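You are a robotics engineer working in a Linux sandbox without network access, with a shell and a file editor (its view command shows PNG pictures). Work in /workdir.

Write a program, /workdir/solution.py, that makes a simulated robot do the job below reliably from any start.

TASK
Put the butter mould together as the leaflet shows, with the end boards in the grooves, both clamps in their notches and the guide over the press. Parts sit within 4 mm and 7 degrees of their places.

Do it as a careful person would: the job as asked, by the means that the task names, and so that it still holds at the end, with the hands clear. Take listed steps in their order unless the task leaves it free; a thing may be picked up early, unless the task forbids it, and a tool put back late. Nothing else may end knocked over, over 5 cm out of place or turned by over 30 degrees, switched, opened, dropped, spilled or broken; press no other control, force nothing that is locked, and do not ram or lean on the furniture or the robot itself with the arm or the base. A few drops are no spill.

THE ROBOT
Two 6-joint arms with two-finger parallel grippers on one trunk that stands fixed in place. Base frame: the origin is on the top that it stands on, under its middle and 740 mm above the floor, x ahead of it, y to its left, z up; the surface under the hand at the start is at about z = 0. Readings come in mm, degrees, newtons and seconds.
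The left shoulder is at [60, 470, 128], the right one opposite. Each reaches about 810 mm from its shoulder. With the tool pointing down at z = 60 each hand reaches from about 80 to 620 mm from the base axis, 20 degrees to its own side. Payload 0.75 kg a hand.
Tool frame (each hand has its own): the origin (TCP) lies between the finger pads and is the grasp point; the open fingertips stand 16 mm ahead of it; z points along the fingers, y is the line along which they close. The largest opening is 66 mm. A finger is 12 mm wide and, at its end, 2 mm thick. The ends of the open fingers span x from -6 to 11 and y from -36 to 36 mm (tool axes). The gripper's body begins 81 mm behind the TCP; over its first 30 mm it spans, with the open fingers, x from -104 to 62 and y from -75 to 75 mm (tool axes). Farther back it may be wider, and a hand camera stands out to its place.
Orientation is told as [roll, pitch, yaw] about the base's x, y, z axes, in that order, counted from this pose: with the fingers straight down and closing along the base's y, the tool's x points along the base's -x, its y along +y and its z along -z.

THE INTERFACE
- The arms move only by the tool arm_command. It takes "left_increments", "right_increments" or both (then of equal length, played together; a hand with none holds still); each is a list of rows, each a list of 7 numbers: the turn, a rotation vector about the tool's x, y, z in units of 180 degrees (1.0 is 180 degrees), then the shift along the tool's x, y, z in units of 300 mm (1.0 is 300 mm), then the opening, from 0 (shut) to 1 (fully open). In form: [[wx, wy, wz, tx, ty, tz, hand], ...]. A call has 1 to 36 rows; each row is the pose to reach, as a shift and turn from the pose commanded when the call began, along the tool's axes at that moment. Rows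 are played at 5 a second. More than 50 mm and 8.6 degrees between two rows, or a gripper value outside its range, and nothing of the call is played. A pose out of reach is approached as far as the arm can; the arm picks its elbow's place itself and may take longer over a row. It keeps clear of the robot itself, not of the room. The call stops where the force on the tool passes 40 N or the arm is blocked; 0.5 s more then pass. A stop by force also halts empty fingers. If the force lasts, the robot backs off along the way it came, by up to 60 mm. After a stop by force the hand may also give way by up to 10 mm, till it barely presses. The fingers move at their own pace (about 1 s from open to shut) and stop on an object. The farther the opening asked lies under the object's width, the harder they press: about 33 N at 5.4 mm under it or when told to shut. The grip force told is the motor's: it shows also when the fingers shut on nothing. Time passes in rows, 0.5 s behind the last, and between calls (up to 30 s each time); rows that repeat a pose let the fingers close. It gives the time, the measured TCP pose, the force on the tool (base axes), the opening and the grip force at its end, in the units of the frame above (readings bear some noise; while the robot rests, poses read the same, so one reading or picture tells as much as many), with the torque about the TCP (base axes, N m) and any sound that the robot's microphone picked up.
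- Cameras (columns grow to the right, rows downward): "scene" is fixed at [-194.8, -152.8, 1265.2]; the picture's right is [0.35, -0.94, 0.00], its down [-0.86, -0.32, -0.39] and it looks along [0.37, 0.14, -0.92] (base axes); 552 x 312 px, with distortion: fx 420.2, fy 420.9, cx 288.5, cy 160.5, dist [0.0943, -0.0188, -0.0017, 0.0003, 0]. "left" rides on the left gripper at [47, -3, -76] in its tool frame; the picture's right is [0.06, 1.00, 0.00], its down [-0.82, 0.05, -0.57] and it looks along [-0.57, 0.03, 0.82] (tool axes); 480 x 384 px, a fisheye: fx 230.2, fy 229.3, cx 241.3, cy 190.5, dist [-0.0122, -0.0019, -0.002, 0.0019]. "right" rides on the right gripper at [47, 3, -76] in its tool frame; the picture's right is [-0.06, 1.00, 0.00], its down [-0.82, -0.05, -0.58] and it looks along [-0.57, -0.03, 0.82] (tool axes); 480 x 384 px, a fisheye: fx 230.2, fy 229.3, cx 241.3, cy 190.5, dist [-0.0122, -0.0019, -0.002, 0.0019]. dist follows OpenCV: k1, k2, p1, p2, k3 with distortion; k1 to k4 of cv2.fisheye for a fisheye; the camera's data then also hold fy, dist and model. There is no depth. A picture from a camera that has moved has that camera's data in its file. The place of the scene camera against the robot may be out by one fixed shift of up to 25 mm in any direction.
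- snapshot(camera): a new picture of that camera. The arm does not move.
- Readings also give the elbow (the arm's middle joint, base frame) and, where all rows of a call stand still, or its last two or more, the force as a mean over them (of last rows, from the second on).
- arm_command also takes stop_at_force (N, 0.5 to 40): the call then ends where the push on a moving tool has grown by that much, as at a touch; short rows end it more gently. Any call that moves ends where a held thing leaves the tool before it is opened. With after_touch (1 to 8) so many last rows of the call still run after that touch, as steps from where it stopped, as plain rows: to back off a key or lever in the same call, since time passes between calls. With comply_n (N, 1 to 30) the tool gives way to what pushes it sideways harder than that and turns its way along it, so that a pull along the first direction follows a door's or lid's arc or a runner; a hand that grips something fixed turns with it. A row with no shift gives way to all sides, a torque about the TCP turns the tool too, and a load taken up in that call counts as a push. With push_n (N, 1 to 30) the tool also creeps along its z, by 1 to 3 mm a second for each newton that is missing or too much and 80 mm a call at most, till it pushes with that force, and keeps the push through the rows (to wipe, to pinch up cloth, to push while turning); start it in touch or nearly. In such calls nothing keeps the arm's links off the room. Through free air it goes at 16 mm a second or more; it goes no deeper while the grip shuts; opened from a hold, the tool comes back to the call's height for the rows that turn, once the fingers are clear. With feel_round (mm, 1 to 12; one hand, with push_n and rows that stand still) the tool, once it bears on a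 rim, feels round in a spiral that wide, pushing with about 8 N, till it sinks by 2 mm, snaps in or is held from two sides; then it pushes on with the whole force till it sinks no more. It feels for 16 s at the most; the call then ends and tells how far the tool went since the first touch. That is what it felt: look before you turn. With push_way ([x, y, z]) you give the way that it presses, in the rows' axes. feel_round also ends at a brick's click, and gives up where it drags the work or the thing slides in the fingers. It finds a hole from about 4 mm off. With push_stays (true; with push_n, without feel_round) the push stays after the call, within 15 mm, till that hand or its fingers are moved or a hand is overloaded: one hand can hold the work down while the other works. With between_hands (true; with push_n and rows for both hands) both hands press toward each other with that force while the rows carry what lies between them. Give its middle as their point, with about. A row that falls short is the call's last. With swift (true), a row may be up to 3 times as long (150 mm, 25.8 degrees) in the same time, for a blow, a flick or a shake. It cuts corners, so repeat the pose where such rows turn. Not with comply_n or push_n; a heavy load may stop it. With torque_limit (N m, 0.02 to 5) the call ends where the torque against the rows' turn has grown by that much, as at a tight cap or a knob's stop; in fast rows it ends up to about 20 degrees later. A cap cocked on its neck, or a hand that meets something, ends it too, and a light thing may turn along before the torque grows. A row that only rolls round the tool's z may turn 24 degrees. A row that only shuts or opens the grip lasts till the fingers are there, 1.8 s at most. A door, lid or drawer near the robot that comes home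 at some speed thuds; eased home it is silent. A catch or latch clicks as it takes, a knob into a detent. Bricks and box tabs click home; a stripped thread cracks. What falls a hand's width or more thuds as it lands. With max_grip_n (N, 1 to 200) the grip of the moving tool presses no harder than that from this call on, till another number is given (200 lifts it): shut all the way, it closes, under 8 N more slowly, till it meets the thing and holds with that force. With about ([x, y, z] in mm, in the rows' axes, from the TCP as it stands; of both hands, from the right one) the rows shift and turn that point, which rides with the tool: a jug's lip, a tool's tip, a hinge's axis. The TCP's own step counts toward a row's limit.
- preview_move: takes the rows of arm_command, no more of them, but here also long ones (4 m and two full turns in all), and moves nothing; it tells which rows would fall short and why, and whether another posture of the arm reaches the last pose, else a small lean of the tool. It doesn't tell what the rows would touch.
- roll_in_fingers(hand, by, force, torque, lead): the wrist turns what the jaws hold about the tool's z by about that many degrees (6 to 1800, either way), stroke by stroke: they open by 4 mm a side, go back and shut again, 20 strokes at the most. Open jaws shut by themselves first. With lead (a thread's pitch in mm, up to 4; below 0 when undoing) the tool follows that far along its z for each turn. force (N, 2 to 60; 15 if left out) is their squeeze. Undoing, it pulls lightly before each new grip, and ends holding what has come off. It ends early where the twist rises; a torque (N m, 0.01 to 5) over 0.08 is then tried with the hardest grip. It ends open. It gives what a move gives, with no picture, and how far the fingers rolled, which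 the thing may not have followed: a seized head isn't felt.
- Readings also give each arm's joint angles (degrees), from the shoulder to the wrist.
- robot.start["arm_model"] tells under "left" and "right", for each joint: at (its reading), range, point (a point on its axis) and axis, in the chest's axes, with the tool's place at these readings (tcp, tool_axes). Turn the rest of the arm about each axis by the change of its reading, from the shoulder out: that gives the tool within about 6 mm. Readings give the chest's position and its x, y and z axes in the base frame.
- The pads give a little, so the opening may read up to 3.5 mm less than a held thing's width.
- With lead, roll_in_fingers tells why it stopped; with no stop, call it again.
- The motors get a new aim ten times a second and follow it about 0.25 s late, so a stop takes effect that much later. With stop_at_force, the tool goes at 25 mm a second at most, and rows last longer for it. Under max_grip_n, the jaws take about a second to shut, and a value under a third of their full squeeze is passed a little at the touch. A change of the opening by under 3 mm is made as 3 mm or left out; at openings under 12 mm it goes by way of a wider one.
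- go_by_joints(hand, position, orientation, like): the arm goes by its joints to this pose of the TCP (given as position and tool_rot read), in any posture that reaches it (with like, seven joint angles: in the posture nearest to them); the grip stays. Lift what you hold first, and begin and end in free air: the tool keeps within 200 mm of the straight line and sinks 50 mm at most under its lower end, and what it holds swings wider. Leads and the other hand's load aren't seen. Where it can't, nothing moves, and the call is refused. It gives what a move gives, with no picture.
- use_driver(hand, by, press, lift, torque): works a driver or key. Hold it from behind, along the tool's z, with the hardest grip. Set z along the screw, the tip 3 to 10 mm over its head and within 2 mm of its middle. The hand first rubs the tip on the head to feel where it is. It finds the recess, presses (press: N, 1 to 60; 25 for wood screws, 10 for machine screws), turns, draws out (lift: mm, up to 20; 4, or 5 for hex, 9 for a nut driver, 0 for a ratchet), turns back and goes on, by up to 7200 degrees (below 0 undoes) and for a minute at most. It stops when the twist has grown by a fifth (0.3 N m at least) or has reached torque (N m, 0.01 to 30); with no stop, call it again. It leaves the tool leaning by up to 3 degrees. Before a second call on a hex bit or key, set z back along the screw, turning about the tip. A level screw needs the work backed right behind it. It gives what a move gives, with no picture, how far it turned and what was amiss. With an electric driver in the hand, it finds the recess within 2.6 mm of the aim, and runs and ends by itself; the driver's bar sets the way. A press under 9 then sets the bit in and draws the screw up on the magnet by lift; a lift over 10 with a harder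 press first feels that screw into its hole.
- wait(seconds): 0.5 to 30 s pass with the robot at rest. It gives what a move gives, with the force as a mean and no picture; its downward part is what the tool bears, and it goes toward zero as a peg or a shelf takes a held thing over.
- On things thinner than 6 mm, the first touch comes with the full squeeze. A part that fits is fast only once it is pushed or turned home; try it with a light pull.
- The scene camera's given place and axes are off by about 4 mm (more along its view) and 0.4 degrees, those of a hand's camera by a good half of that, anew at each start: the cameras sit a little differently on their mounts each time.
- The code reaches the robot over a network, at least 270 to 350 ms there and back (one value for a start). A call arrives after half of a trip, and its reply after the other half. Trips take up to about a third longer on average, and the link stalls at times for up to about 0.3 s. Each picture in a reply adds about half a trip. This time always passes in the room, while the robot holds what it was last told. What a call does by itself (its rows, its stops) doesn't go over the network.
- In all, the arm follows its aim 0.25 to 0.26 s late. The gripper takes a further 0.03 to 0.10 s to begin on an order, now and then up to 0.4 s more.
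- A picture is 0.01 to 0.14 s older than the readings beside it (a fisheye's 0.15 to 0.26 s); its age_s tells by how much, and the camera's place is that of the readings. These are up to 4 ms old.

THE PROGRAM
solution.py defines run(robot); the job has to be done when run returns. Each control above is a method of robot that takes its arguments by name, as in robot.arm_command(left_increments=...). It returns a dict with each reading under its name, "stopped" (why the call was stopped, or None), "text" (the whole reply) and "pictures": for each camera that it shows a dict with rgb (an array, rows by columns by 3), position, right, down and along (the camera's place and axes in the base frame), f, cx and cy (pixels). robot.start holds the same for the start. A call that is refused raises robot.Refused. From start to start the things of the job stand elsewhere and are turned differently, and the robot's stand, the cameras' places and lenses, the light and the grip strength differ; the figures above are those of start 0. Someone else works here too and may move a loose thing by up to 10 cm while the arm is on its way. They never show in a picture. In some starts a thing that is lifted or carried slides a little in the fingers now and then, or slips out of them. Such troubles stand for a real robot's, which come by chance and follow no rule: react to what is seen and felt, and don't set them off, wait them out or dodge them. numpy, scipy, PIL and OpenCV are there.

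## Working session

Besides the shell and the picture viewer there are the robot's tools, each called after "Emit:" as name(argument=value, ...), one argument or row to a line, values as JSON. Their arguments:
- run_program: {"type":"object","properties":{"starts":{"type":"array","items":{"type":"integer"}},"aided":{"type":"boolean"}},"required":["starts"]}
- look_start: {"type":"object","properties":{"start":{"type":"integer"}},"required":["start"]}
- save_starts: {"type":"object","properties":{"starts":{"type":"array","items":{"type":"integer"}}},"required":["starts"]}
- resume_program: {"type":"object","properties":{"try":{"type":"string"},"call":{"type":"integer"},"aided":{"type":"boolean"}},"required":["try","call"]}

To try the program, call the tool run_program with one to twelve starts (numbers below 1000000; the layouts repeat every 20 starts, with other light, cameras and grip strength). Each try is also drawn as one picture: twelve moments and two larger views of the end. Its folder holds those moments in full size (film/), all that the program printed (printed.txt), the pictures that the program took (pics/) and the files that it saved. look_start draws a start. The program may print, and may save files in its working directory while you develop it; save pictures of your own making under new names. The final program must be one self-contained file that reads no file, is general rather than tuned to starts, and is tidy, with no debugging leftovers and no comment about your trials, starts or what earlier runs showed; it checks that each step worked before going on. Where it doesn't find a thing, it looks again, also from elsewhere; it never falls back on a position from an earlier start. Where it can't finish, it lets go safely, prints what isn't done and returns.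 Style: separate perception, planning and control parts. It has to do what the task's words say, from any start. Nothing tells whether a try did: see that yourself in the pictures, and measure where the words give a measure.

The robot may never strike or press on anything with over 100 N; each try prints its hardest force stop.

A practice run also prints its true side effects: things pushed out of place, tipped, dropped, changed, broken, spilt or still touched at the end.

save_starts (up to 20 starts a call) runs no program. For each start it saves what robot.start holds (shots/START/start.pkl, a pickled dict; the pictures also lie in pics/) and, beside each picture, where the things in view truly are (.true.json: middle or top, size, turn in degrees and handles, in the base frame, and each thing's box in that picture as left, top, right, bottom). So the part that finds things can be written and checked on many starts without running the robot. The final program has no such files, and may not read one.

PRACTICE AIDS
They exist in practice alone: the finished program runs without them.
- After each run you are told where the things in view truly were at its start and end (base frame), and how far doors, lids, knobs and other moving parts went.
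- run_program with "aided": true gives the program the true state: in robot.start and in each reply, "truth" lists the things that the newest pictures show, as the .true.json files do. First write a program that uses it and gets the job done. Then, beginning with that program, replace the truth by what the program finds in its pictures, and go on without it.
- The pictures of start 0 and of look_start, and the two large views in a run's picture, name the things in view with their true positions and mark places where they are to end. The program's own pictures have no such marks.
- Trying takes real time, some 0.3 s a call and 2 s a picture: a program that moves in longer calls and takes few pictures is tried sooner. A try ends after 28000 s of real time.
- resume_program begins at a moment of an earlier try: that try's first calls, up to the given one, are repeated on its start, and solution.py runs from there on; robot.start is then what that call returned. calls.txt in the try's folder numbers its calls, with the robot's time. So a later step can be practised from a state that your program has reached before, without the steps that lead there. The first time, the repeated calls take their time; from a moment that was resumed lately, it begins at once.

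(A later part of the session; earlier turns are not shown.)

```bash
cd /workdir && cat src/p8*.py
```

```text
# ======================================================================================
# Control: handling the things, with a look at every step
# ======================================================================================

class Hands:
    """Both arms, guided by their cameras."""

    def __init__(self, robot):
        mounts = {}
        for side in SIDES:
            camera = Camera(side, robot.start["pictures"][side])
            mounts[side] = HandMount(side, find_lens(camera, inverse(read_pose(robot.start, side)) @ camera.told))
        self.belief = Belief({"scene": FixedMount(), **mounts})
        self.eyes = Eyes(robot, self.belief)
        self.arms = {side: Arm(robot, side, mounts[side]) for side in SIDES}
        self.camera = None                         # the picture that a hand has just taken
        self.gripped = {}                          # for each hand: its opening when it last shut on a thing

    def held_by(self, arm):
        return self.belief.held.get(arm.side, [None])[0]

    def carried(self, arm):
        """The pose of what an arm holds, in its tool's frame."""
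        return arm.mount.lens @ self.belief.held[arm.side][1]

    # ---- getting about

    def go(self, arm, goal):
        """Take an arm to a tool pose, with the other arm out of the way."""
        for other in self.arms.values():
            if other is not arm:
                self.park(other)
        self.cross(arm, goal)

    def cross(self, arm, goal):
        """Take an arm to a tool pose, passing over everything."""
        name, below = self.held_by(arm), FINGERTIP + 4
        if name:
            points = apply(self.carried(arm), self.belief[name].shape.corners)
            below = max(-(points @ tool[2, :3]).min() for tool in (arm.tool, goal))
        others = self.belief.others(*map(self.held_by, self.arms.values()))
        tops = [apply(body.frame, body.shape.corners)[:, 2].max() for body in others]
        near = np.linalg.norm((goal - arm.tool)[:2, 3]) < 20 and distance(arm.tool, goal)[1] < 12
        arm.travel(goal, 0.0 if near else min(max(tops + [115.0]), 215.0) + below + 22, 30.0 if name else 42.0)

    def park(self, arm):
        goal = pose(shoulder(arm.side) + (260, 20 * SIDES[arm.side], 110)) @ DOWN
        if distance(arm.tool, goal)[0] > 60:
            self.cross(arm, goal)

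    # ---- looking

    def look(self, arm, wanted=None):
        """Take a picture with a hand; tells for each thing in view whether it is where it is believed."""
        self.camera = self.eyes.hand_picture(arm.side, arm.told, arm.width)
        return self.eyes.track(self.camera, wanted)

    def inspect(self, spot, range_, wanted=None, arms=None):
        """Look at a spot with an empty hand; None if no hand gets there."""
        view = viewpoint([arm for arm in arms or self.arms.values() if not self.held_by(arm)], spot, range_)
        if view is None:
            return None
        arm, tool = view
        arm.opening = FULL_OPENING
        self.go(arm, tool)
        return self.look(arm, wanted)

    def overview(self):
        """A picture of the scene camera, with the arms out of its way."""
        for arm in self.arms.values():
            self.park(arm)
        self.camera = None
        return self.eyes.scene_picture({side: arm.joints for side, arm in self.arms.items()})

    def views_of_table(self, last=None):
        """Pictures to search for a thing, each with a point to search round: its last place first, then all round."""
        if last is not None and self.camera is not None:
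            yield self.camera, last
        scene = self.overview()
        yield scene, None
        mat = self.belief["mat"].frame if "mat" in self.belief.bodies else shift(*MAT_AREA.mean(0))
        spots = [apply(mat, (x, y, 0)) for y in (-270, 270, 0) for x in (90, -90)]
        spots.sort(key=lambda spot: scene.sample(scene.project(spot)[None, None], scene.usable)[0, 0])
        for spot in ([] if last is None else [last]) + spots:
            if self.inspect(spot, 290.0) is not None:
                yield self.camera, None

    def confirm(self, name):
        """Look from near by at a thing that has been sighted; tells whether it is there."""
        middle = self.belief[name].middle
        verdict = self.inspect(middle, 200.0, name)
        if verdict is None:
            return True
        if not self.eyes.make_sure(self.camera, name, verdict, sure=0.97):
            self.eyes.mistaken.append((name, middle))
            return False
        self.eyes.firm.add(name)
        return True

    def find_again(self, name):
        """Search for a thing till it is seen from near by."""
        belief, eyes = self.belief, self.eyes
        last = belief[name].middle if name in belief.bodies else eyes.stood.get(name)
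        for camera, around in self.views_of_table(last):
            if eyes.find(camera, name, around) and self.confirm(name):
                return
        for along in (0.0, 90.0, -90.0) if name != "base" and "base" in belief.bodies else ():
            if self.inspect(apply(belief["base"].frame, (along, 0, 40)), 230.0) is not None:
                if eyes.find_on_mould(self.camera, name) and self.confirm(name):
                    return
        if len(eyes.group(name)) == 1 and name in belief.bodies:
            eyes.lose(name)
        raise Trouble(f"the {name} can't be found")

    # ---- taking

    def approach(self, name, planner):
        """Bring a hand over a thing and see it there. Returns the plan, which is made anew if the thing has moved."""
        for _ in range(5):
            plan, believed = planner(), self.belief[name].frame
            if plan is None:
                raise Trouble(f"there is no way to take the {name}")
            arm = plan.lifting.arm
            arm.opening = FULL_OPENING
            self.go(arm, self.above(name, plan.lifting, 34.0))
            verdict = self.look(arm, name)
            if not self.eyes.make_sure(self.camera, name, verdict):
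                self.find_again(name)
            elif max(distance(believed, self.belief[name].frame)) < (12.0 if lean(believed) < 15 else 5.0):
                return plan
        raise Trouble(f"the {name} can't be seen well enough")

    def above(self, name, grasp, gap=None):
        """The tool's pose for a grasp, or with the fingertips a gap over the thing."""
        body = self.belief[name]
        tool = body.frame @ grasp.hold
        if gap is None:
            return tool
        rise = apply(body.frame, body.shape.corners)[:, 2].max() + gap - apply(tool, (0, 0, FINGERTIP))[2]
        return grasp.arm.raised(pose(rise * aslant(tool) * (1, 1, 0)) @ tool, rise)

    def take(self, name, grasp):
        """From over a thing: come down round it and shut the fingers on it."""
        arm, believed = grasp.arm, self.belief[name].frame
        arm.opening = grasp.opening
        arm.move(self.above(name, grasp, 12.0))
        if not self.look(arm, name).get(name) or max(distance(believed, self.belief[name].frame)) > 12.0:
            raise Trouble(f"the {name} is no longer under the hand")
        way = (self.above(name, grasp) - arm.tool)[:3, 3]
        if grasp.opening - grasp.width < 4.0:
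            self.roll_on(arm, self.above(name, grasp))
        else:
            if np.linalg.norm(way - way[2] * aslant(arm.tool)) > 2.0:
                arm.move(self.above(name, grasp, 8.0))
            self.reach(arm, self.above(name, grasp))
        self.grip(name, grasp)

    def reach(self, arm, goal):
        """Move the open fingers exactly to a pose round a thing."""
        for _ in range(4):
            arm.move(goal, 6.0)
            miss = np.abs((inverse(goal) @ arm.tool)[:3, 3])
            if (miss < (2.5, 1.2, 1.5)).all() and distance(goal, arm.tool)[1] < 0.8:
                return
            if arm.load > Arm.BLOCKED:
                break
        if miss.max() > 5.0:
            raise Trouble(f"the {arm.side} hand's fingers don't get round the part")

    def roll_on(self, arm, goal):
        """Get the fingers round a thing that only just fits: one goes down and draws it, then the other follows."""
        tip = shift(0, FULL_OPENING / 2, FINGERTIP)

        def rolled(outward, back, degrees):
            return goal @ shift(0, outward, -back) @ tip @ turn("x", degrees) @ inverse(tip)

        arm.move(rolled(4.0, 14.0, 11.0))
        self.reach(arm, rolled(4.0, 0.0, 11.0))
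        for outward, degrees in ((-2.0, 11.0), (-3.5, 4.0), (-4.0, -1.0)):
            arm.move(rolled(outward, 0.0, degrees), 3.0, touching=True)
            if arm.tool[2, 3] > rolled(outward, 0.0, degrees)[2, 3] + 3.0 and arm.load > 4.5:
                raise Trouble(f"the {arm.side} hand's second finger doesn't get round the part")

    def grip(self, name, grasp):
        """Shut the fingers on the thing between them."""
        arm, tool = grasp.arm, grasp.arm.tool
        arm.set_opening(0.0)
        if not max(grasp.width - 5.0, 2.0) < arm.width < grasp.width + 2.5 or arm.width > FULL_OPENING - 0.5:
            raise Trouble(f"the fingers have shut to {arm.width:.0f} mm, not on the {name}")
        self.eyes.grab(arm.side, name, tool, grasp.hold)
        self.gripped[arm.side] = arm.width

    def lift(self, name, plan):
        """Take a thing, see it hang in the fingers, and hand it over if the plan says so."""
        arm = plan.lifting.arm
        self.take(name, plan.lifting)
        arm.move(arm.raised(arm.tool, LIFT), 6.0)
        self.check_hold(arm)
        if plan.offer is not None:
            self.hand_over(name, plan.lifting, plan.offer, plan.putting)

    def still_holds(self, arm):
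        return arm.width > max(self.gripped[arm.side] - 5.0, 0.4 * self.gripped[arm.side])

    def check_hold(self, arm, wanted=None):
        """Look how a thing hangs in the fingers, and where a wanted thing is."""
        if not self.still_holds(arm):
            raise Trouble(f"the {self.held_by(arm)} has slipped out")
        return self.look(arm, wanted)

    # ---- letting go

    def let_go(self, arm, room=11.0):
        """Open the fingers by so much and draw them up off whatever is between them."""
        arm.relax()
        if self.held_by(arm):
            self.eyes.release(arm.side, arm.tool)
        arm.set_opening(min(max(arm.width + room, arm.opening), FULL_OPENING))
        arm.move(arm.raised(arm.tool, 48.0), 7.0)
        arm.opening = FULL_OPENING

    def put_down(self, arm, keep_clear=()):
        """Set what an arm holds down on a free place of the mat."""
        name = self.held_by(arm)
        self.belief[name].frame = arm.tool @ self.carried(arm)
        frame = free_place(self.belief, arm, name, inverse(self.carried(arm)), keep_clear)
        if frame is None:
            raise Trouble(f"there is no free place for the {name}")
        self.go(arm, arm.raised(frame @ inverse(self.carried(arm)), LIFT + 10))
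        for height in (HOVER, 7.0):
            self.check_hold(arm)
            arm.move(shift(z=height) @ frame @ inverse(self.carried(arm)), 4.0)
        arm.move(shift(z=-3.0) @ frame @ inverse(self.carried(arm)), 2.0, touching=True)
        self.let_go(arm, min(HANDLING[kind_of(name)].release, 3 * arm.width))
        self.look(arm, name)

    def shift_base(self, plan):
        """From over the base: pinch its rim and carry it, just off the mat, to a new place."""
        arm, goal = plan.lifting.arm, plan.goal
        self.take("base", plan.lifting)
        start, hold = self.belief["base"].frame, inverse(self.carried(arm))
        level = shift(*start[:2, 3], MAT_TOP) @ turn("z", heading(start))
        for frame in [level, level, *between(level, goal, int(np.dot(distance(level, goal), (1.0, 1.5)) / 40) + 1)]:
            tool = shift(z=14.0) @ frame @ hold
            arm.move(tool, 5.0, touching=frame is not level)
            if distance(arm.tool, tool)[0] > 18.0:
                break
        frame = arm.tool @ inverse(hold)
        level = shift(*frame[:2, 3], MAT_TOP) @ turn("z", heading(frame))
        arm.move(shift(z=-3.0) @ level @ hold, 3.0, touching=True)
        self.let_go(arm, 9.0)
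        self.belief.put("base", level, spread((3.0, 3.0, 0.7), (0.5, 0.5, 3.0)))

    def slide(self, name, plan):
        """From over a lying board: set the fingertips down behind it, push it along, and see where it has got to."""
        arm, start, body = plan.lifting.arm, self.above(name, plan.lifting), self.belief[name]
        way = (apply(plan.goal, body.shape.middle) - body.middle) * (1, 1, 0)
        arm.opening = plan.lifting.opening
        arm.move(shift(z=20.0) @ start)
        self.reach(arm, start)
        for end in between(start, pose(way + 10.0 * unit(way)) @ start, int(np.linalg.norm(way) / 12) + 2):
            arm.move(end, 4.0)
            if distance(arm.tool, end)[0] > 8.0:
                break
        arm.move(pose(-6.0 * unit(way)) @ arm.tool, 4.0)
        arm.move(arm.raised(arm.tool, 90.0))
        self.belief.put(name, plan.goal, spread(8.0, 10.0))
        self.eyes.firm.discard(name)
        self.look(arm)
        self.find_again(name)

    def straighten(self, name, grasp, upright):
        """Stand a leaning side up in its slot, by shutting the fingers round it."""
        arm, tool = grasp.arm, upright @ grasp.hold
        astride = pose(0.4 * (self.belief[name].middle - apply(upright, SHAPES["side"].middle)) * (1, 1, 0)) @ tool
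        arm.opening = FULL_OPENING
        self.go(arm, arm.raised(astride, 55.0))
        arm.move(shift(z=10.0) @ astride, 5.0)
        arm.move(shift(z=10.0) @ tool, 2.0)
        arm.set_opening(grasp.width + 3.0)
        self.let_go(arm, HANDLING["side"].release)
        self.belief.attach(name, upright, "base", spread(0.8, (3.0, 0.3, 0.4), upright))

    def hand_over(self, name, giving, offer, taking):
        """Offer a held thing in a frame and take it with the other hand."""
        giver, taker = giving.arm, taking.arm
        self.go(giver, offer @ inverse(self.carried(giver)))
        self.check_hold(giver)
        taker.opening = taking.opening
        self.cross(taker, self.belief[name].frame @ taking.hold @ shift(z=-70.0))
        self.look(taker)
        taker.move(self.belief[name].frame @ taking.hold @ shift(z=-30.0))
        self.check_hold(giver)
        self.look(taker)
        self.reach(taker, self.above(name, taking))
        self.grip(name, taking)
        del self.belief.held[giver.side]
        giver.set_opening(min(giving.opening, giving.width + 20.0))
        giver.move(giver.tool @ shift(z=-60.0))
        giver.opening = FULL_OPENING
        self.park(giver)
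        self.belief.loosen([name], spread(2.0, 2.0))
        self.check_hold(taker)


class Insertion:
    """Lowers a held part into its seat, gate by gate; heights count from the seat.

    It is never pressed: where it comes to bear on something it is lifted, looked at and tried again.
    """

    TRIES = ((0, 0), (0, 0), (0, 1.1), (0, -1.1), (1.3, 0), (-1.3, 0), (0, 2.0), (0, -2.0))
    LEADS = (4.0, 6.0, 8.0)                        # so far the arm aims below the part at a gate
    BEARING = 6.5                                  # N, read when the part bears on something

    def __init__(self, hands, arm, place):
        self.hands, self.arm, self.place = hands, arm, place    # place() gives the seat's frame
        self.name = hands.held_by(arm)
        self.handling, shape = HANDLING[kind_of(self.name)], hands.belief[self.name].shape
        self.feet = np.array([(x, y, 0) for x in (shape.low[0], shape.high[0]) for y in (shape.low[1], shape.high[1])])
        self.stance = np.eye(4)                    # how the part is meant to hang, in the seat's frame

    def tool(self, height, stance=None):
        stance = self.stance if stance is None else stance
        return self.place() @ shift(z=height) @ stance @ inverse(self.hands.carried(self.arm))

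    def offsets(self):
        """How far the part's lower corners are from where they would be at height zero."""
        frame = inverse(self.place()) @ self.arm.tool @ self.hands.carried(self.arm)
        return apply(frame, self.feet) - apply(self.stance, self.feet)

    def height(self):
        return float(self.offsets()[:, 2].mean())

    def lined_up(self, factor=1.0):
        return (np.abs(self.offsets()[:, :2]).max(0) < factor * np.array(self.handling.play)).all()

    def look(self):
        """Whether the mould shows where it is believed to be."""
        return self.hands.eyes.shows_mould(self.hands.check_hold(self.arm, "base"))

    def run(self):
        self.arrive()
        for gate in self.handling.gates:
            for miss in self.TRIES:
                passed = self.pass_gate(gate, shift(*miss))
                if passed and (gate > self.handling.gates[-1] or self.descend(self.handling.last)):
                    break
                self.arm.move(shift(z=gate + 12.0 - self.offsets()[:, 2].min()) @ self.arm.tool, 4.0)
                self.hands.eyes.disturb()
            else:
                raise Trouble(f"the {self.name} doesn't go in")

    def arrive(self):
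        """Bring the part over its seat and see the mould under it."""
        for _ in range(3):
            self.hands.go(self.arm, self.arm.raised(self.tool(self.handling.gates[0] + HOVER), 8.0))
            if not (self.look() or self.look()):
                self.hands.find_again("base")
            elif np.abs(self.offsets()[:, :2]).max() < 20:
                return
        raise Trouble("the mould can't be seen well enough")

    def pass_gate(self, gate, miss):
        """Aim so far beside a gate and lower the part through it."""
        if self.handling.edge and gate == self.handling.gates[-1]:
            passed = self.tilt_in(gate, miss)
        else:
            self.stance = miss
            self.line_up(gate)
            passed = self.sink(gate - 5.0)
        self.stance = np.eye(4)
        self.look()
        return passed and self.offsets()[:, 2].max() < gate - 2.0

    def tilt_in(self, gate, miss):
        """Dip one lower edge into the gap, draw it against the gap's wall, and lower the other edge."""
        tilt = self.handling.tilt

        def tilted(end, outward, degrees):
            edge = np.multiply(self.handling.edge, (end, end, 1))
            way = unit(edge * (1, 1, 0))
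            return nudged(miss, np.concatenate([outward * way, math.radians(degrees) * np.cross((0, 0, 1), way)]), edge)

        def ease(end):
            return slack(self.arm.mount.joints(self.tool(gate + 10.0, tilted(end, -3.0, tilt))))

        end = max((-1, 1), key=ease)
        self.stance = tilted(end, -3.0, tilt)
        self.line_up(gate)
        if not self.sink(gate - 4.5) and self.height() > gate - 1.5:
            return False
        for outward, degrees in ((3.5, tilt), (2.0, 0.0)):
            self.stance = tilted(end, outward, degrees)
            self.arm.move(self.tool(gate - 6.5), 2.0 + tilt / 5, touching=True)
            self.sink(gate - 5.0)
        return True

    def line_up(self, gate):
        """Hover exactly over a gate, coming down a little with every correction."""
        if self.height() > gate + 14.0 or not self.lined_up(3.0):
            self.arm.move(self.tool(gate + 11.0), 4.0)
        for _ in range(3):
            self.look()
            if self.height() < gate - 3.0 or (self.height() < gate + 10.0 and self.lined_up(1.3)):
                return
            for _ in range(4):
                height = self.height()
                lowest = min(max(height, gate + 3.0), gate + 4.5)
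                self.arm.move(self.tool(np.clip(height - 1.5, lowest, gate + 8.5)), 3.0)
                if self.lined_up():
                    break

    def sink(self, height):
        """Lower the part to a height with little force; False if it comes to bear on something before."""
        for lead in self.LEADS:
            before = np.inf
            while height + 1.0 < self.height() < before - 0.6:
                before = self.height()
                self.arm.move(self.tool(max(before - lead, height + 1.5 - lead)), 2.0, touching=True)
            if self.height() <= height + 1.0 or self.arm.load > self.BEARING:
                break
        return self.height() <= height + 1.0

    def descend(self, height):
        """Lower the part between what guides it, keeping it in the middle."""
        before = np.inf
        while height + 8.0 < self.height() < before - 2.0:
            before = self.height()
            self.arm.move(self.tool(max(before - 14.0, height + 5.0)), 4.0)
            self.look()
        return self.sink(height + 1.0)
```

```bash
cd /workdir && cat src/p9*.py; cat src/t_plan.py; cat src/t_sight.py
```

```text
# ======================================================================================
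# Planning: the job, step by step
# ======================================================================================

class Job:
    SETBACKS, REPEATS = 14, 4                      # the program gives up after so many, or so many of one kind

    def __init__(self, robot):
        self.hands = Hands(robot)
        self.belief, self.eyes, self.arms = self.hands.belief, self.hands.eyes, self.hands.arms

    def missing(self):
        return [seat for seat in SEATS if seat not in self.eyes.seated]

    def run(self):
        """Whatever goes wrong, the hands are freed, and the job is taken up again from what can be seen."""
        setbacks, done = Counter(), False
        while not done and sum(setbacks.values()) < self.SETBACKS and max(setbacks.values(), default=0) < self.REPEATS:
            try:
                self.free_hands()
                self.assemble()
                done = True
            except Exception as trouble:
                print("Setback:", trouble)
                setbacks[str(trouble)] += 1
        self.withdraw()
        if done:
            print("The mould is put together.")
        else:
            print("Not done:", ", ".join(self.missing()) or "the last check of the mould")

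    def withdraw(self):
        """End with both hands empty and clear of the things."""
        for _ in range(self.REPEATS):
            try:
                self.free_hands()
                for arm in self.arms.values():
                    self.hands.park(arm)
                return
            except Exception as trouble:
                print("The hands aren't clear yet:", trouble)

    def assemble(self):
        self.survey()
        if self.eyes.seated:
            self.review(self.eyes.seated)
        else:
            self.settle_base()
        while self.missing():
            self.fit_part(kind_of(self.missing()[0]))
        self.review(SEATS)

    def free_hands(self):
        """After a setback: stand down what is still held, and lift the open fingers clear."""
        for arm in self.arms.values():
            name = self.hands.held_by(arm)
            if name and name != "base":
                arm.set_opening(0.0)
                if self.hands.still_holds(arm):
                    self.hands.put_down(arm)
                else:
                    self.belief[name].frame = arm.tool @ self.hands.carried(arm)
                    self.eyes.lose(name)
            if arm.opening < FULL_OPENING or self.hands.held_by(arm):
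                self.hands.let_go(arm)

    def survey(self):
        """Find the mat and every part: with the scene camera, and with the hands' what that doesn't show."""
        camera = self.hands.overview()
        if "mat" in self.belief.bodies:
            self.eyes.take_stock(camera)
        elif not any(self.eyes.find_mat(view) for view, _ in self.hands.views_of_table()):
            raise Trouble("the mat can't be found")
        lost = [name for name in NAMES if name not in self.belief.bodies]
        sighted = [name for name in lost if self.eyes.find(camera, name)]
        doubtful = [name for name in sighted if name in self.eyes.stood or lean(self.belief[name].frame) > 15]
        for name in lost:
            if name not in sighted or (name in doubtful and not self.hands.confirm(name)):
                self.hands.find_again(name)

    def settle_base(self):
        """See with both hands that the base stands firmly on the mat and in reach; if not, move it there."""
        belief, hands = self.belief, self.hands
        for side in ("right", "left", None, None, None, None, None):
            arms = [self.arms[side]] if side else None
            seen = hands.inspect(belief["base"].middle + (30, 0, 0), 270.0, "base", arms=arms)
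            if seen is not None and not seen.get("base"):
                hands.find_again("base")
            elif side != "right":
                if workable(belief, self.arms, belief["base"].frame, SEATS, (0, -18, 18)):
                    return
                self.move_base()
        raise Trouble("the base can't be brought to a good place")

    def move_base(self):
        """Bring the base to a workable place, or first take a part out of its way."""
        if plan_base_move(self.belief, self.arms):
            self.hands.shift_base(self.hands.approach("base", lambda: plan_base_move(self.belief, self.arms)))
            return
        clearing = plan_clearing(self.belief, self.arms)
        if clearing is None:
            raise Trouble("there is no room to move the base")
        self.set_aside(*clearing)

    def set_aside(self, name, keep_clear=()):
        """Put a part on a free place of the mat."""
        plan = self.hands.approach(name, lambda: plan_lifting(self.belief, self.arms.values(), name))
        self.hands.lift(name, plan)
        self.hands.put_down(plan.lifting.arm, keep_clear)

    def plan_fitting(self, name):
        """How to bring a part to a free seat of its kind; None if there is no way."""
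        belief, arms = self.belief, list(self.arms.values())
        seats = [seat for seat in self.missing() if kind_of(seat) == kind_of(name)]
        goals = {seat: seat_frame(belief, seat, self.eyes.seated) for seat in seats}
        planners = [plan_direct] + [plan_handover] * (lean(belief[name].frame) > 15 and not self.lies_askew(name))
        plans = filter(None, [planner(belief, arms, name, goals) for planner in planners])
        return max(plans, key=lambda plan: lean(plan.putting.hold) - 20 * (plan.offer is not None), default=None)

    def choose_part(self, kind):
        """A part of this kind that can be fitted; if need be, things are first laid where there is more room."""
        names = [name for name in self.loose() if kind_of(name) == kind]
        names.sort(key=lambda name: name not in self.eyes.stood)
        for attempt in range(4):
            for name in names:
                if self.plan_fitting(name):
                    return name
            name = names[attempt % len(names)]
            if name in self.eyes.firm:
                self.make_room(name)
            else:
                self.hands.find_again(name)
        raise Trouble(f"there is no way to take the {names[0]} to its seat")

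    def loose(self):
        return [name for name in NAMES if name in self.belief.bodies and name not in ("mat", *self.eyes.group("base"))]

    def lies_askew(self, name):
        """A lying end board only just fits between the fingers, and has to lie flat for that."""
        return kind_of(name) == "end" and 7 < slope(self.belief[name]) < 45

    def make_room(self, name):
        """Push or lay a part where it is easier to take; if the fingers can't get at it, move one of its neighbours."""
        belief, body, arms = self.belief, self.belief[name], list(self.arms.values())
        if body.kind in ("side", "end") and slope(body) < 45:
            if (self.lies_askew(name) or not plan_lifting(belief, arms, name)) and plan_slide(belief, arms, name):
                return self.hands.slide(name, self.hands.approach(name, lambda: plan_slide(belief, arms, name)))
        gaps = {other: body.shape.gap(apply(inverse(body.frame) @ belief[other].frame, belief[other].shape.skin), 60.0)
                for other in self.loose()}
        for other in sorted(gaps, key=gaps.get):
            if gaps[other] < 45.0 and plan_lifting(belief, arms, other):
                return self.set_aside(other, [shift(*body.middle[:2], MAT_TOP)])
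        raise Trouble(f"the fingers can't get at the {name}")

    def fit_part(self, kind):
        """Take a part of this kind and put it into a free seat."""
        hands, seated, name = self.hands, self.eyes.seated, self.choose_part(kind)
        plan = hands.approach(name, lambda: self.plan_fitting(name))
        hands.lift(name, plan)

        def place():
            return seat_frame(self.belief, plan.seat, seated) @ plan.half

        arm = plan.putting.arm
        Insertion(hands, arm, place).run()
        hands.let_go(arm, HANDLING[kind].release)
        self.eyes.seat(name, plan.seat, place())
        arm.move(arm.raised(arm.tool, 15.0))
        self.review([plan.seat] + [other for other in seated if kind == "end" and kind_of(other) == "side"], arm)

    def views_of_mould(self, arm=None):
        """Pictures that show the mould: from where an arm is, then from over its middle and from beyond its ends."""
        hands = self.hands
        if arm and self.eyes.shows_mould(hands.look(arm, "base")):
            yield hands.camera
        for along in (0.0, 110.0, -110.0):
            verdict = hands.inspect(apply(self.belief["base"].frame, (along, 0, 70)), 175.0, "base")
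            if verdict is not None and self.eyes.shows_mould(verdict):
                yield hands.camera
            elif verdict is not None:
                hands.find_again("base")

    def review(self, seats, arm=None):
        """See that the parts sit right in these seats; put right the first one that doesn't."""
        clamped = all(kind_of(seat) != "clamp" for seat in self.missing())      # then the clamps tell how the sides sit
        doubtful = {seat: [] for seat in seats if not (clamped and kind_of(seat) == "side")}
        for camera in self.views_of_mould(arm):
            for seat, sightings in list(doubtful.items()):
                sightings += filter(None, [self.eyes.examine(camera, seat)])
                if sightings:
                    merits, share = sum(merits for merits, _ in sightings), max(share for _, share in sightings)
                    if share > Eyes.PRESENT and merits[0] > merits[1:].max() + Eyes.SURPRISE:
                        del doubtful[seat]
            if not doubtful:
                return
        for seat in (seat for seat in SEATS if len(doubtful.get(seat, ())) >= 2):
            merits, share = sum(merits for merits, _ in doubtful[seat]), max(share for _, share in doubtful[seat])
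            if share < Eyes.PRESENT or merits.max() > merits[0] + Eyes.SURPRISE * (5 if kind_of(seat) == "side" else 2):
                self.put_right(seat, ways_to_sit(kind_of(seat))[merits.argmax()] if share > Eyes.PRESENT else None)
                raise Trouble(f"the part in the seat {seat} didn't sit right")

    def put_right(self, seat, way):
        """Stand up a side that leans; otherwise take off what came after the part, so that it is fitted anew."""
        belief, seated = self.belief, self.eyes.seated
        name = seated[seat]
        if way is not None:
            belief.attach(name, belief["base"].frame @ SEATS[seat] @ way, "base", spread(1.0, 1.5))
            if kind_of(seat) == "side" and lean(way) > 12:
                upright = seat_frame(belief, seat, seated)
                self.hands.straighten(name, plan_straightening(self.arms.values(), upright), upright)
                return
        while seat in seated:
            _, part = seated.popitem()
            if part != name:
                self.set_aside(part)
        if way is None:
            self.eyes.lose(name)


def run(robot):
    Job(robot).run()
exec(open('src/dev.py').read())
class Rb: pass
for n in [int(a) for a in sys.argv[1:]] or range(20):
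    s,T=shot(n); t0=time.time(); r=Rb(); r.start=s
    B=Belief({k:HandMount(k,np.eye(4)) for k in SIDES}); arms={k:Arm(r,k,B.mounts[k]) for k in SIDES}; A=list(arms.values())
    for k,f in T.items(): B.put(k,f,spread(1,1))
    out=''
    if not workable(B,arms,T['base'],SEATS,(0,-18,18)):
        p=plan_base_move(B,arms)
        while not p:
            name,way=plan_clearing(B,arms); g=plan_lifting(B,A,name).lifting; g.arm.width=g.width
            f=free_place(B,g.arm,name,g.hold,way); out+='aside %s %s->%s '%(name,B[name].frame[:2,3].round(),f[:2,3].round()); B[name].frame=f
            p=plan_base_move(B,arms)
        g,goal=p.lifting,p.goal; out+='%s%s->%s %.0fmm %.0fdeg yaw %.0f'%(g.arm.side[0],T['base'][:2,3].round(),goal[:2,3].round(),*distance(T['base'],goal),wrap(heading(goal),180)); B['base'].frame=goal
    t1=time.time(); seated={}
    for name in NAMES[2:]:
        if name not in B.bodies: out+=' (skip)'; continue
        goals={k:seat_frame(B,k,seated) for k in SEATS if kind_of(k)==kind_of(name) and k not in seated}
        p=plan_direct(B,A,name,goals)
        if not p and lean(B[name].frame)>15:
            p=plan_handover(B,A,name,goals)
            if p: out+=' [ho %s o%.0f w%.0f]'%(p.lifting.arm.side,p.lifting.opening,p.lifting.width)
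        if not p: out+=' NONE:'+name; break
        g,seat,half=p.putting,p.seat,p.half; f=seat_frame(B,seat,seated)@half; q=g.arm.mount.joints(shift(z=HANDLING[kind_of(name)].gates[0]+HOVER)@f@g.hold)
        out+=' %s%s:t%.0f,x%.0f,o%.0f,e%.0f'%(name[0],g.arm.side[0].upper(),180-lean(g.hold),apply(g.hold,(0,0,16))[0],g.opening,q[2]); B[name].frame=f; seated[seat]=name
    print(n,out,'%.1f+%.1f'%(t1-t0,time.time()-t1),flush=True)
import sys
exec(open('src/dev.py').read())
_S=Sighting
class Sighting(_S):
    def __init__(s,*a):
        _S.__init__(s,*a)
        if SHOW: print('  m%.0f q%.2f c%.2f'%a[:3],apply(inverse(B['mat'].frame),apply(a[3],SHAPES[kind_of(name)].middle)),'lean %.0f yaw %.0f'%(lean(a[3]),heading(a[3])))
ims=[]
for arg in sys.argv[1:]:
    path,name,v=arg.split(':'); SHOW=False
    R=Run(path); E,B=R.E,R.B; cam=R.cam(int(v)); E.seated=dict(R.views[int(v)][3][2]); SHOW=True
    print(arg, apply(inverse(B['mat'].frame),B[name].middle),lean(B[name].frame))
    st=Stain(cam,B.others(*E.group(name)),kind_of(name))
    print(E.find(cam,name,B[name].middle,45.0), apply(inverse(B['mat'].frame),B[name].middle),lean(B[name].frame))
    ev=np.dstack([np.clip(-st.image,0,1)*255,0*st.image,np.clip(st.image,0,1)*255]).astype(np.uint8)
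    ims+=[np.clip(cam.rgb[...,::-1],0,255).astype(np.uint8)[::-1,::-1],ev[::-1,::-1]]
cv2.imwrite('view/a.png',grid([np.ascontiguousarray(i) for i in ims],4))
```

```bash
cd /workdir && export OMP_NUM_THREADS=1 && time python3 src/t_plan.py > view/plan_before.txt; cat view/plan_before.txt; cat src/dev.py | head -80
```

```text
0 r[219.  -3.]->[243.  -3.] 24mm 10deg yaw 0 sL:t0,x0,o54,e79 sL:t0,x0,o54,e47 eR:t6,x-7,o50,e75 eR:t6,x-7,o50,e58 cR:t0,x0,o54,e68 cR:t6,x0,o54,e53 pL:t6,x0,o66,e49 gL:t6,x0,o66,e64 0.1+1.4
1 l[249.   5.]->[249.  -7.] 12mm 10deg yaw -76 sL:t0,x0,o54,e60 sL:t0,x0,o54,e65 eR:t6,x-7,o50,e81 eR:t12,x0,o50,e46 cR:t0,x0,o54,e80 cR:t12,x0,o54,e38 pL:t6,x0,o66,e53 gR:t6,x0,o66,e66 0.2+1.6
2 l[218.   3.]->[242.   3.] 24mm 20deg yaw 15 sL:t0,x0,o54,e82 sL:t0,x0,o54,e49 eR:t6,x-7,o50,e77 eR:t12,x0,o50,e54 cR:t0,x0,o54,e72 cR:t12,x0,o54,e50 pL:t0,x0,o66,e48 gR:t6,x0,o66,e63 0.2+1.5
3 l[217.  11.]->[253. -25.] 51mm 0deg yaw -90 sL:t0,x0,o54,e61 sL:t0,x0,o54,e46 eR:t6,x-7,o50,e86 eR:t12,x0,o50,e46 cR:t0,x0,o54,e87 cR:t12,x0,o54,e38 pL:t6,x0,o66,e43 gL:t6,x0,o66,e47 0.3+1.3
4 l[196.  52.]->[268.  52.] 72mm 20deg yaw -10 sL:t0,x0,o54,e89 sL:t0,x0,o54,e68 eR:t12,x0,o50,e56 eR:t12,x0,o50,e41 cR:t6,x0,o54,e46 cR:t12,x0,o54,e39 pL:t6,x0,o66,e68 gL:t12,x0,o66,e82 0.2+1.6
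5 r[198. -65.]->[258. -53.] 61mm 10deg yaw -26 sL:t0,x0,o54,e55 sL:t12,x0,o54,e40 eR:t6,x-7,o50,e81 eR:t6,x7,o50,e80 cR:t0,x0,o54,e72 cR:t0,x0,o54,e71 pL:t12,x0,o66,e41 gL:t12,x0,o66,e48 0.2+1.2
6 l[199. -48.]->[259. -12.] 70mm 80deg yaw -76 sL:t0,x0,o54,e56 sL:t0,x0,o54,e62 eR:t6,x-7,o50,e81 eR:t12,x0,o50,e47 cR:t0,x0,o54,e80 cR:t12,x0,o54,e40 pL:t6,x0,o66,e49 gR:t0,x0,o64,e58 1.3+1.3
7 r[198.   8.]->[246. -28.] 60mm 30deg yaw 89 sL:t0,x0,o54,e61 sL:t6,x0,o54,e57 eR:t6,x-7,o50,e87 eR:t6,x-7,o50,e45 cR:t0,x0,o54,e89 cR:t12,x0,o54,e40 pL:t6,x0,o66,e43 gR:t6,x0,o66,e69 0.2+1.4
8 l[239.   3.]->[263.  15.] 27mm 10deg yaw -1 sL:t0,x0,o54,e82 sL:t0,x0,o54,e52 eR:t6,x-7,o50,e67 eR:t12,x0,o34,e54 cR:t0,x0,o54,e59 cR:t12,x0,o54,e51 pL:t0,x0,o66,e49 gR:t12,x0,o66,e59 0.1+1.5
9 l[201. -13.]->[273. -13.] 72mm 10deg yaw 13 sL:t0,x0,o54,e73 sL:t6,x0,o54,e33 eR:t6,x-7,o50,e78 eR:t12,x0,o34,e54 cR:t0,x0,o54,e74 cR:t12,x0,o54,e49 pL:t6,x0,o66,e44 gL:t6,x0,o66,e55 0.1+1.2
10 l[233. -15.]->[269. -15.] 36mm 30deg yaw -8 sL:t0,x0,o54,e71 sL:t6,x0,o54,e43 eR:t6,x-7,o50,e74 eR:t6,x7,o50,e61 cR:t0,x0,o54,e66 [ho right o42 w18] cL:t12,x0,o42,e42 pL:t6,x0,o66,e42 gL:t0,x0,o66,e44 0.2+1.8
11 aside guide [396.  -2.]->[ 393. -180.] r[195. -73.]->[279. -61.] 85mm 10deg yaw -20 sL:t0,x0,o54,e49 sL:t18,x0,o54,e36 eR:t6,x-7,o50,e82 eR:t6,x-7,o50,e77 cR:t0,x0,o30,e74 cR:t6,x0,o54,e75 pL:t18,x0,o66,e45 gR:t0,x0,o59,e71 31.8+1.3
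12 r[236. -74.]->[236. -62.] 12mm 10deg yaw -88 sL:t6,x0,o54,e57 sL:t6,x0,o54,e44 eR:t6,x-7,o50,e96 eR:t6,x7,o50,e63 cR:t0,x0,o38,e97 cR:t0,x0,o54,e53 pL:t12,x0,o66,e41 gR:t6,x0,o66,e82 0.1+1.3
13 l[170.  52.]->[194.  28.] 34mm 40deg yaw -52 sL:t0,x0,o54,e85 sL:t6,x0,o54,e69 eR:t6,x7,o50,e74 eR:t12,x0,o50,e49 cR:t0,x0,o54,e70 cR:t12,x0,o54,e44 pL:t0,x0,o66,e65 gL:t0,x0,o66,e72 0.8+1.3
14 l[196.  13.]->[244. -23.] 60mm 0deg yaw -90 sL:t0,x0,o54,e63 sL:t0,x0,o54,e49 eR:t6,x-7,o50,e86 eR:t12,x0,o50,e47 cR:t0,x0,o54,e88 cR:t12,x0,o54,e38 pL:t6,x0,o66,e46 gR:t6,x0,o66,e68 0.2+1.3
15 l[227.   9.]->[275.   9.] 48mm 0deg yaw 7 sL:t0,x0,o54,e79 sL:t0,x0,o54,e46 eR:t6,x-7,o50,e70 eR:t12,x0,o50,e48 cR:t0,x0,o54,e64 cR:t12,x0,o54,e44 pL:t6,x0,o66,e48 gR:t6,x0,o66,e57 0.1+1.4
16 l[244.  50.]->[268.   2.] 54mm 40deg yaw 18 sL:t0,x0,o54,e78 sL:t0,x0,o54,e42 eR:t6,x-7,o50,e75 eR:t12,x0,o50,e46 cR:t0,x0,o54,e72 [ho right o29 w18] cL:t6,x0,o42,e58 pL:t6,x0,o66,e51 gL:t6,x0,o66,e62 0.7+2.7
17  sL:t0,x0,o54,e51 sL:t6,x0,o54,e43 eR:t6,x-7,o50,e87 eR:t12,x0,o21,e50 cR:t0,x0,o54,e88 cR:t12,x0,o54,e42 pL:t12,x0,o66,e44 gR:t0,x0,o66,e65 0.0+1.4
18 l[207. 116.]->[243.  44.] 81mm 10deg yaw -2 sL:t0,x0,o54,e91 sL:t0,x0,o54,e67 eR:t6,x-7,o50,e58 eR:t12,x0,o50,e47 cR:t6,x0,o54,e58 cR:t12,x0,o54,e44 pL:t0,x0,o66,e64 gL:t6,x0,o66,e78 0.4+1.4
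19 l[199.  -1.]->[259. -13.] 61mm 30deg yaw -81 sL:t0,x0,o54,e54 sL:t0,x0,o54,e63 eR:t6,x-7,o50,e82 eR:t12,x0,o50,e44 cR:t0,x0,o54,e82 cR:t12,x0,o54,e36 pL:t6,x0,o66,e49 gR:t0,x0,o66,e59 0.1+1.4
import sys,time,pickle,json,glob; sys.path.insert(0,'/workdir/src')
from viewer import grid,lab,pics
for _f in sorted(glob.glob('/workdir/src/p[0-9]_*.py')): exec(compile(open(_f).read(),_f,'exec'))
np.set_printoptions(linewidth=220,suppress=True,precision=2)
KIND={'butter mould base':'base','long mould side':'side','mould end board':'end','mould clamp':'clamp','butter press':'press','press guide':'guide','butter mould board':'mat'}
def truth_frames(things):
    out={}; n={}
    for t in sorted(things,key=lambda t:abs(t['centre'][1])):
        k=KIND.get(t['name'])
        if not k: continue
        n[k]=n.get(k,0)+1; name=k+(' %d'%n[k] if k in('side','end','clamp') else '')
        yaw=t['yaw']+(90 if k in('end','clamp','guide','mat') else 0)
        F=shift(*t['centre'])@turn('z',yaw)
        if t['tilt']>45: F=F@turn('x',t['tilt'])
        out[name]=F@shift(z=-(11.5 if k=='mat' else SHAPES[k].high[2]/2))
    return out
def shot(n):
    s=pickle.load(open(f'/workdir/shots/{n}/start.pkl','rb')); return s,truth_frames(json.load(open(f'/workdir/shots/{n}/pics/000_scene.true.json'))['things'])
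def overlay(cam,bodies,S=2,rgb=None,held=None):
    im=cv2.resize(np.ascontiguousarray(np.clip(cam.rgb if rgb is None else rgb,0,255)[...,::-1].astype(np.uint8)),None,fx=S,fy=S,interpolation=cv2.INTER_CUBIC)
    m=cv2.resize(cam.usable,None,fx=S,fy=S,interpolation=cv2.INTER_NEAREST); im[m==0]=im[m==0]*.75+[30,0,30]
    for b in bodies:
        o=Outline(cam,b,bodies,held=b.name==held)
        if o.count:
            o.search(cam,3)
            for p,m in zip(o.pixels,o.match()): cv2.circle(im,(int((p[0]+.5)*S),int((p[1]+.5)*S)),1,(255,0,0) if m>.5 else (0,0,255),-1)
    return im
class Run:
        s.log,s.views=pickle.load(open(f'/workdir/runs/{path}/log.pkl','rb')); s.start=s.log[0][2]
        class R: start=s.start
        s.job=Job(R); s.B=s.job.belief; s.E=s.job.eyes
    def cam(s,v):
        i,saved,w=s.views[v][:3]; s.B.restore(saved); (name,p),=s.log[i][2]['pictures'].items()
        c=Camera(name,p); j=i
        while s.log[j][0]=='snapshot': j-=1
        c.told=read_pose(s.log[j][2],name); keep=s.B.save(); s.job.eyes.prepare(c,w); s.B.restore(keep); s.B.aim(c); return c
    def things(s,i):
        while 'truth' not in s.log[i][2]: i-=1
        t=s.log[i][2]['truth']; return t['things'] if isinstance(t,dict) else t
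    def show(s,vs,out='/workdir/view/a.png',n=2,S=2,crop=(40,0,440,310)):
        ims=[]
        for v in vs:
            c=s.cam(v); im=overlay(c,s.B.others(),S,held=s.B.held.get(c.name,[0])[0])[crop[1]*S:crop[3]*S,crop[0]*S:crop[2]*S][::-1,::-1]; ims.append(lab(im,v))
        cv2.imwrite(out,grid(ims,n))
def pe(F): return np.r_[F[:3,3],Rotation.from_matrix(F[:3,:3]).as_euler('xyz',degrees=True)]
def sd(B,n): return np.sqrt(np.diag(B.doubt)[B.rows[n]])*[1,1,1,57.3,57.3,57.3]
real	1m8.914s
user	1m7.394s
sys	0m0.254s
```

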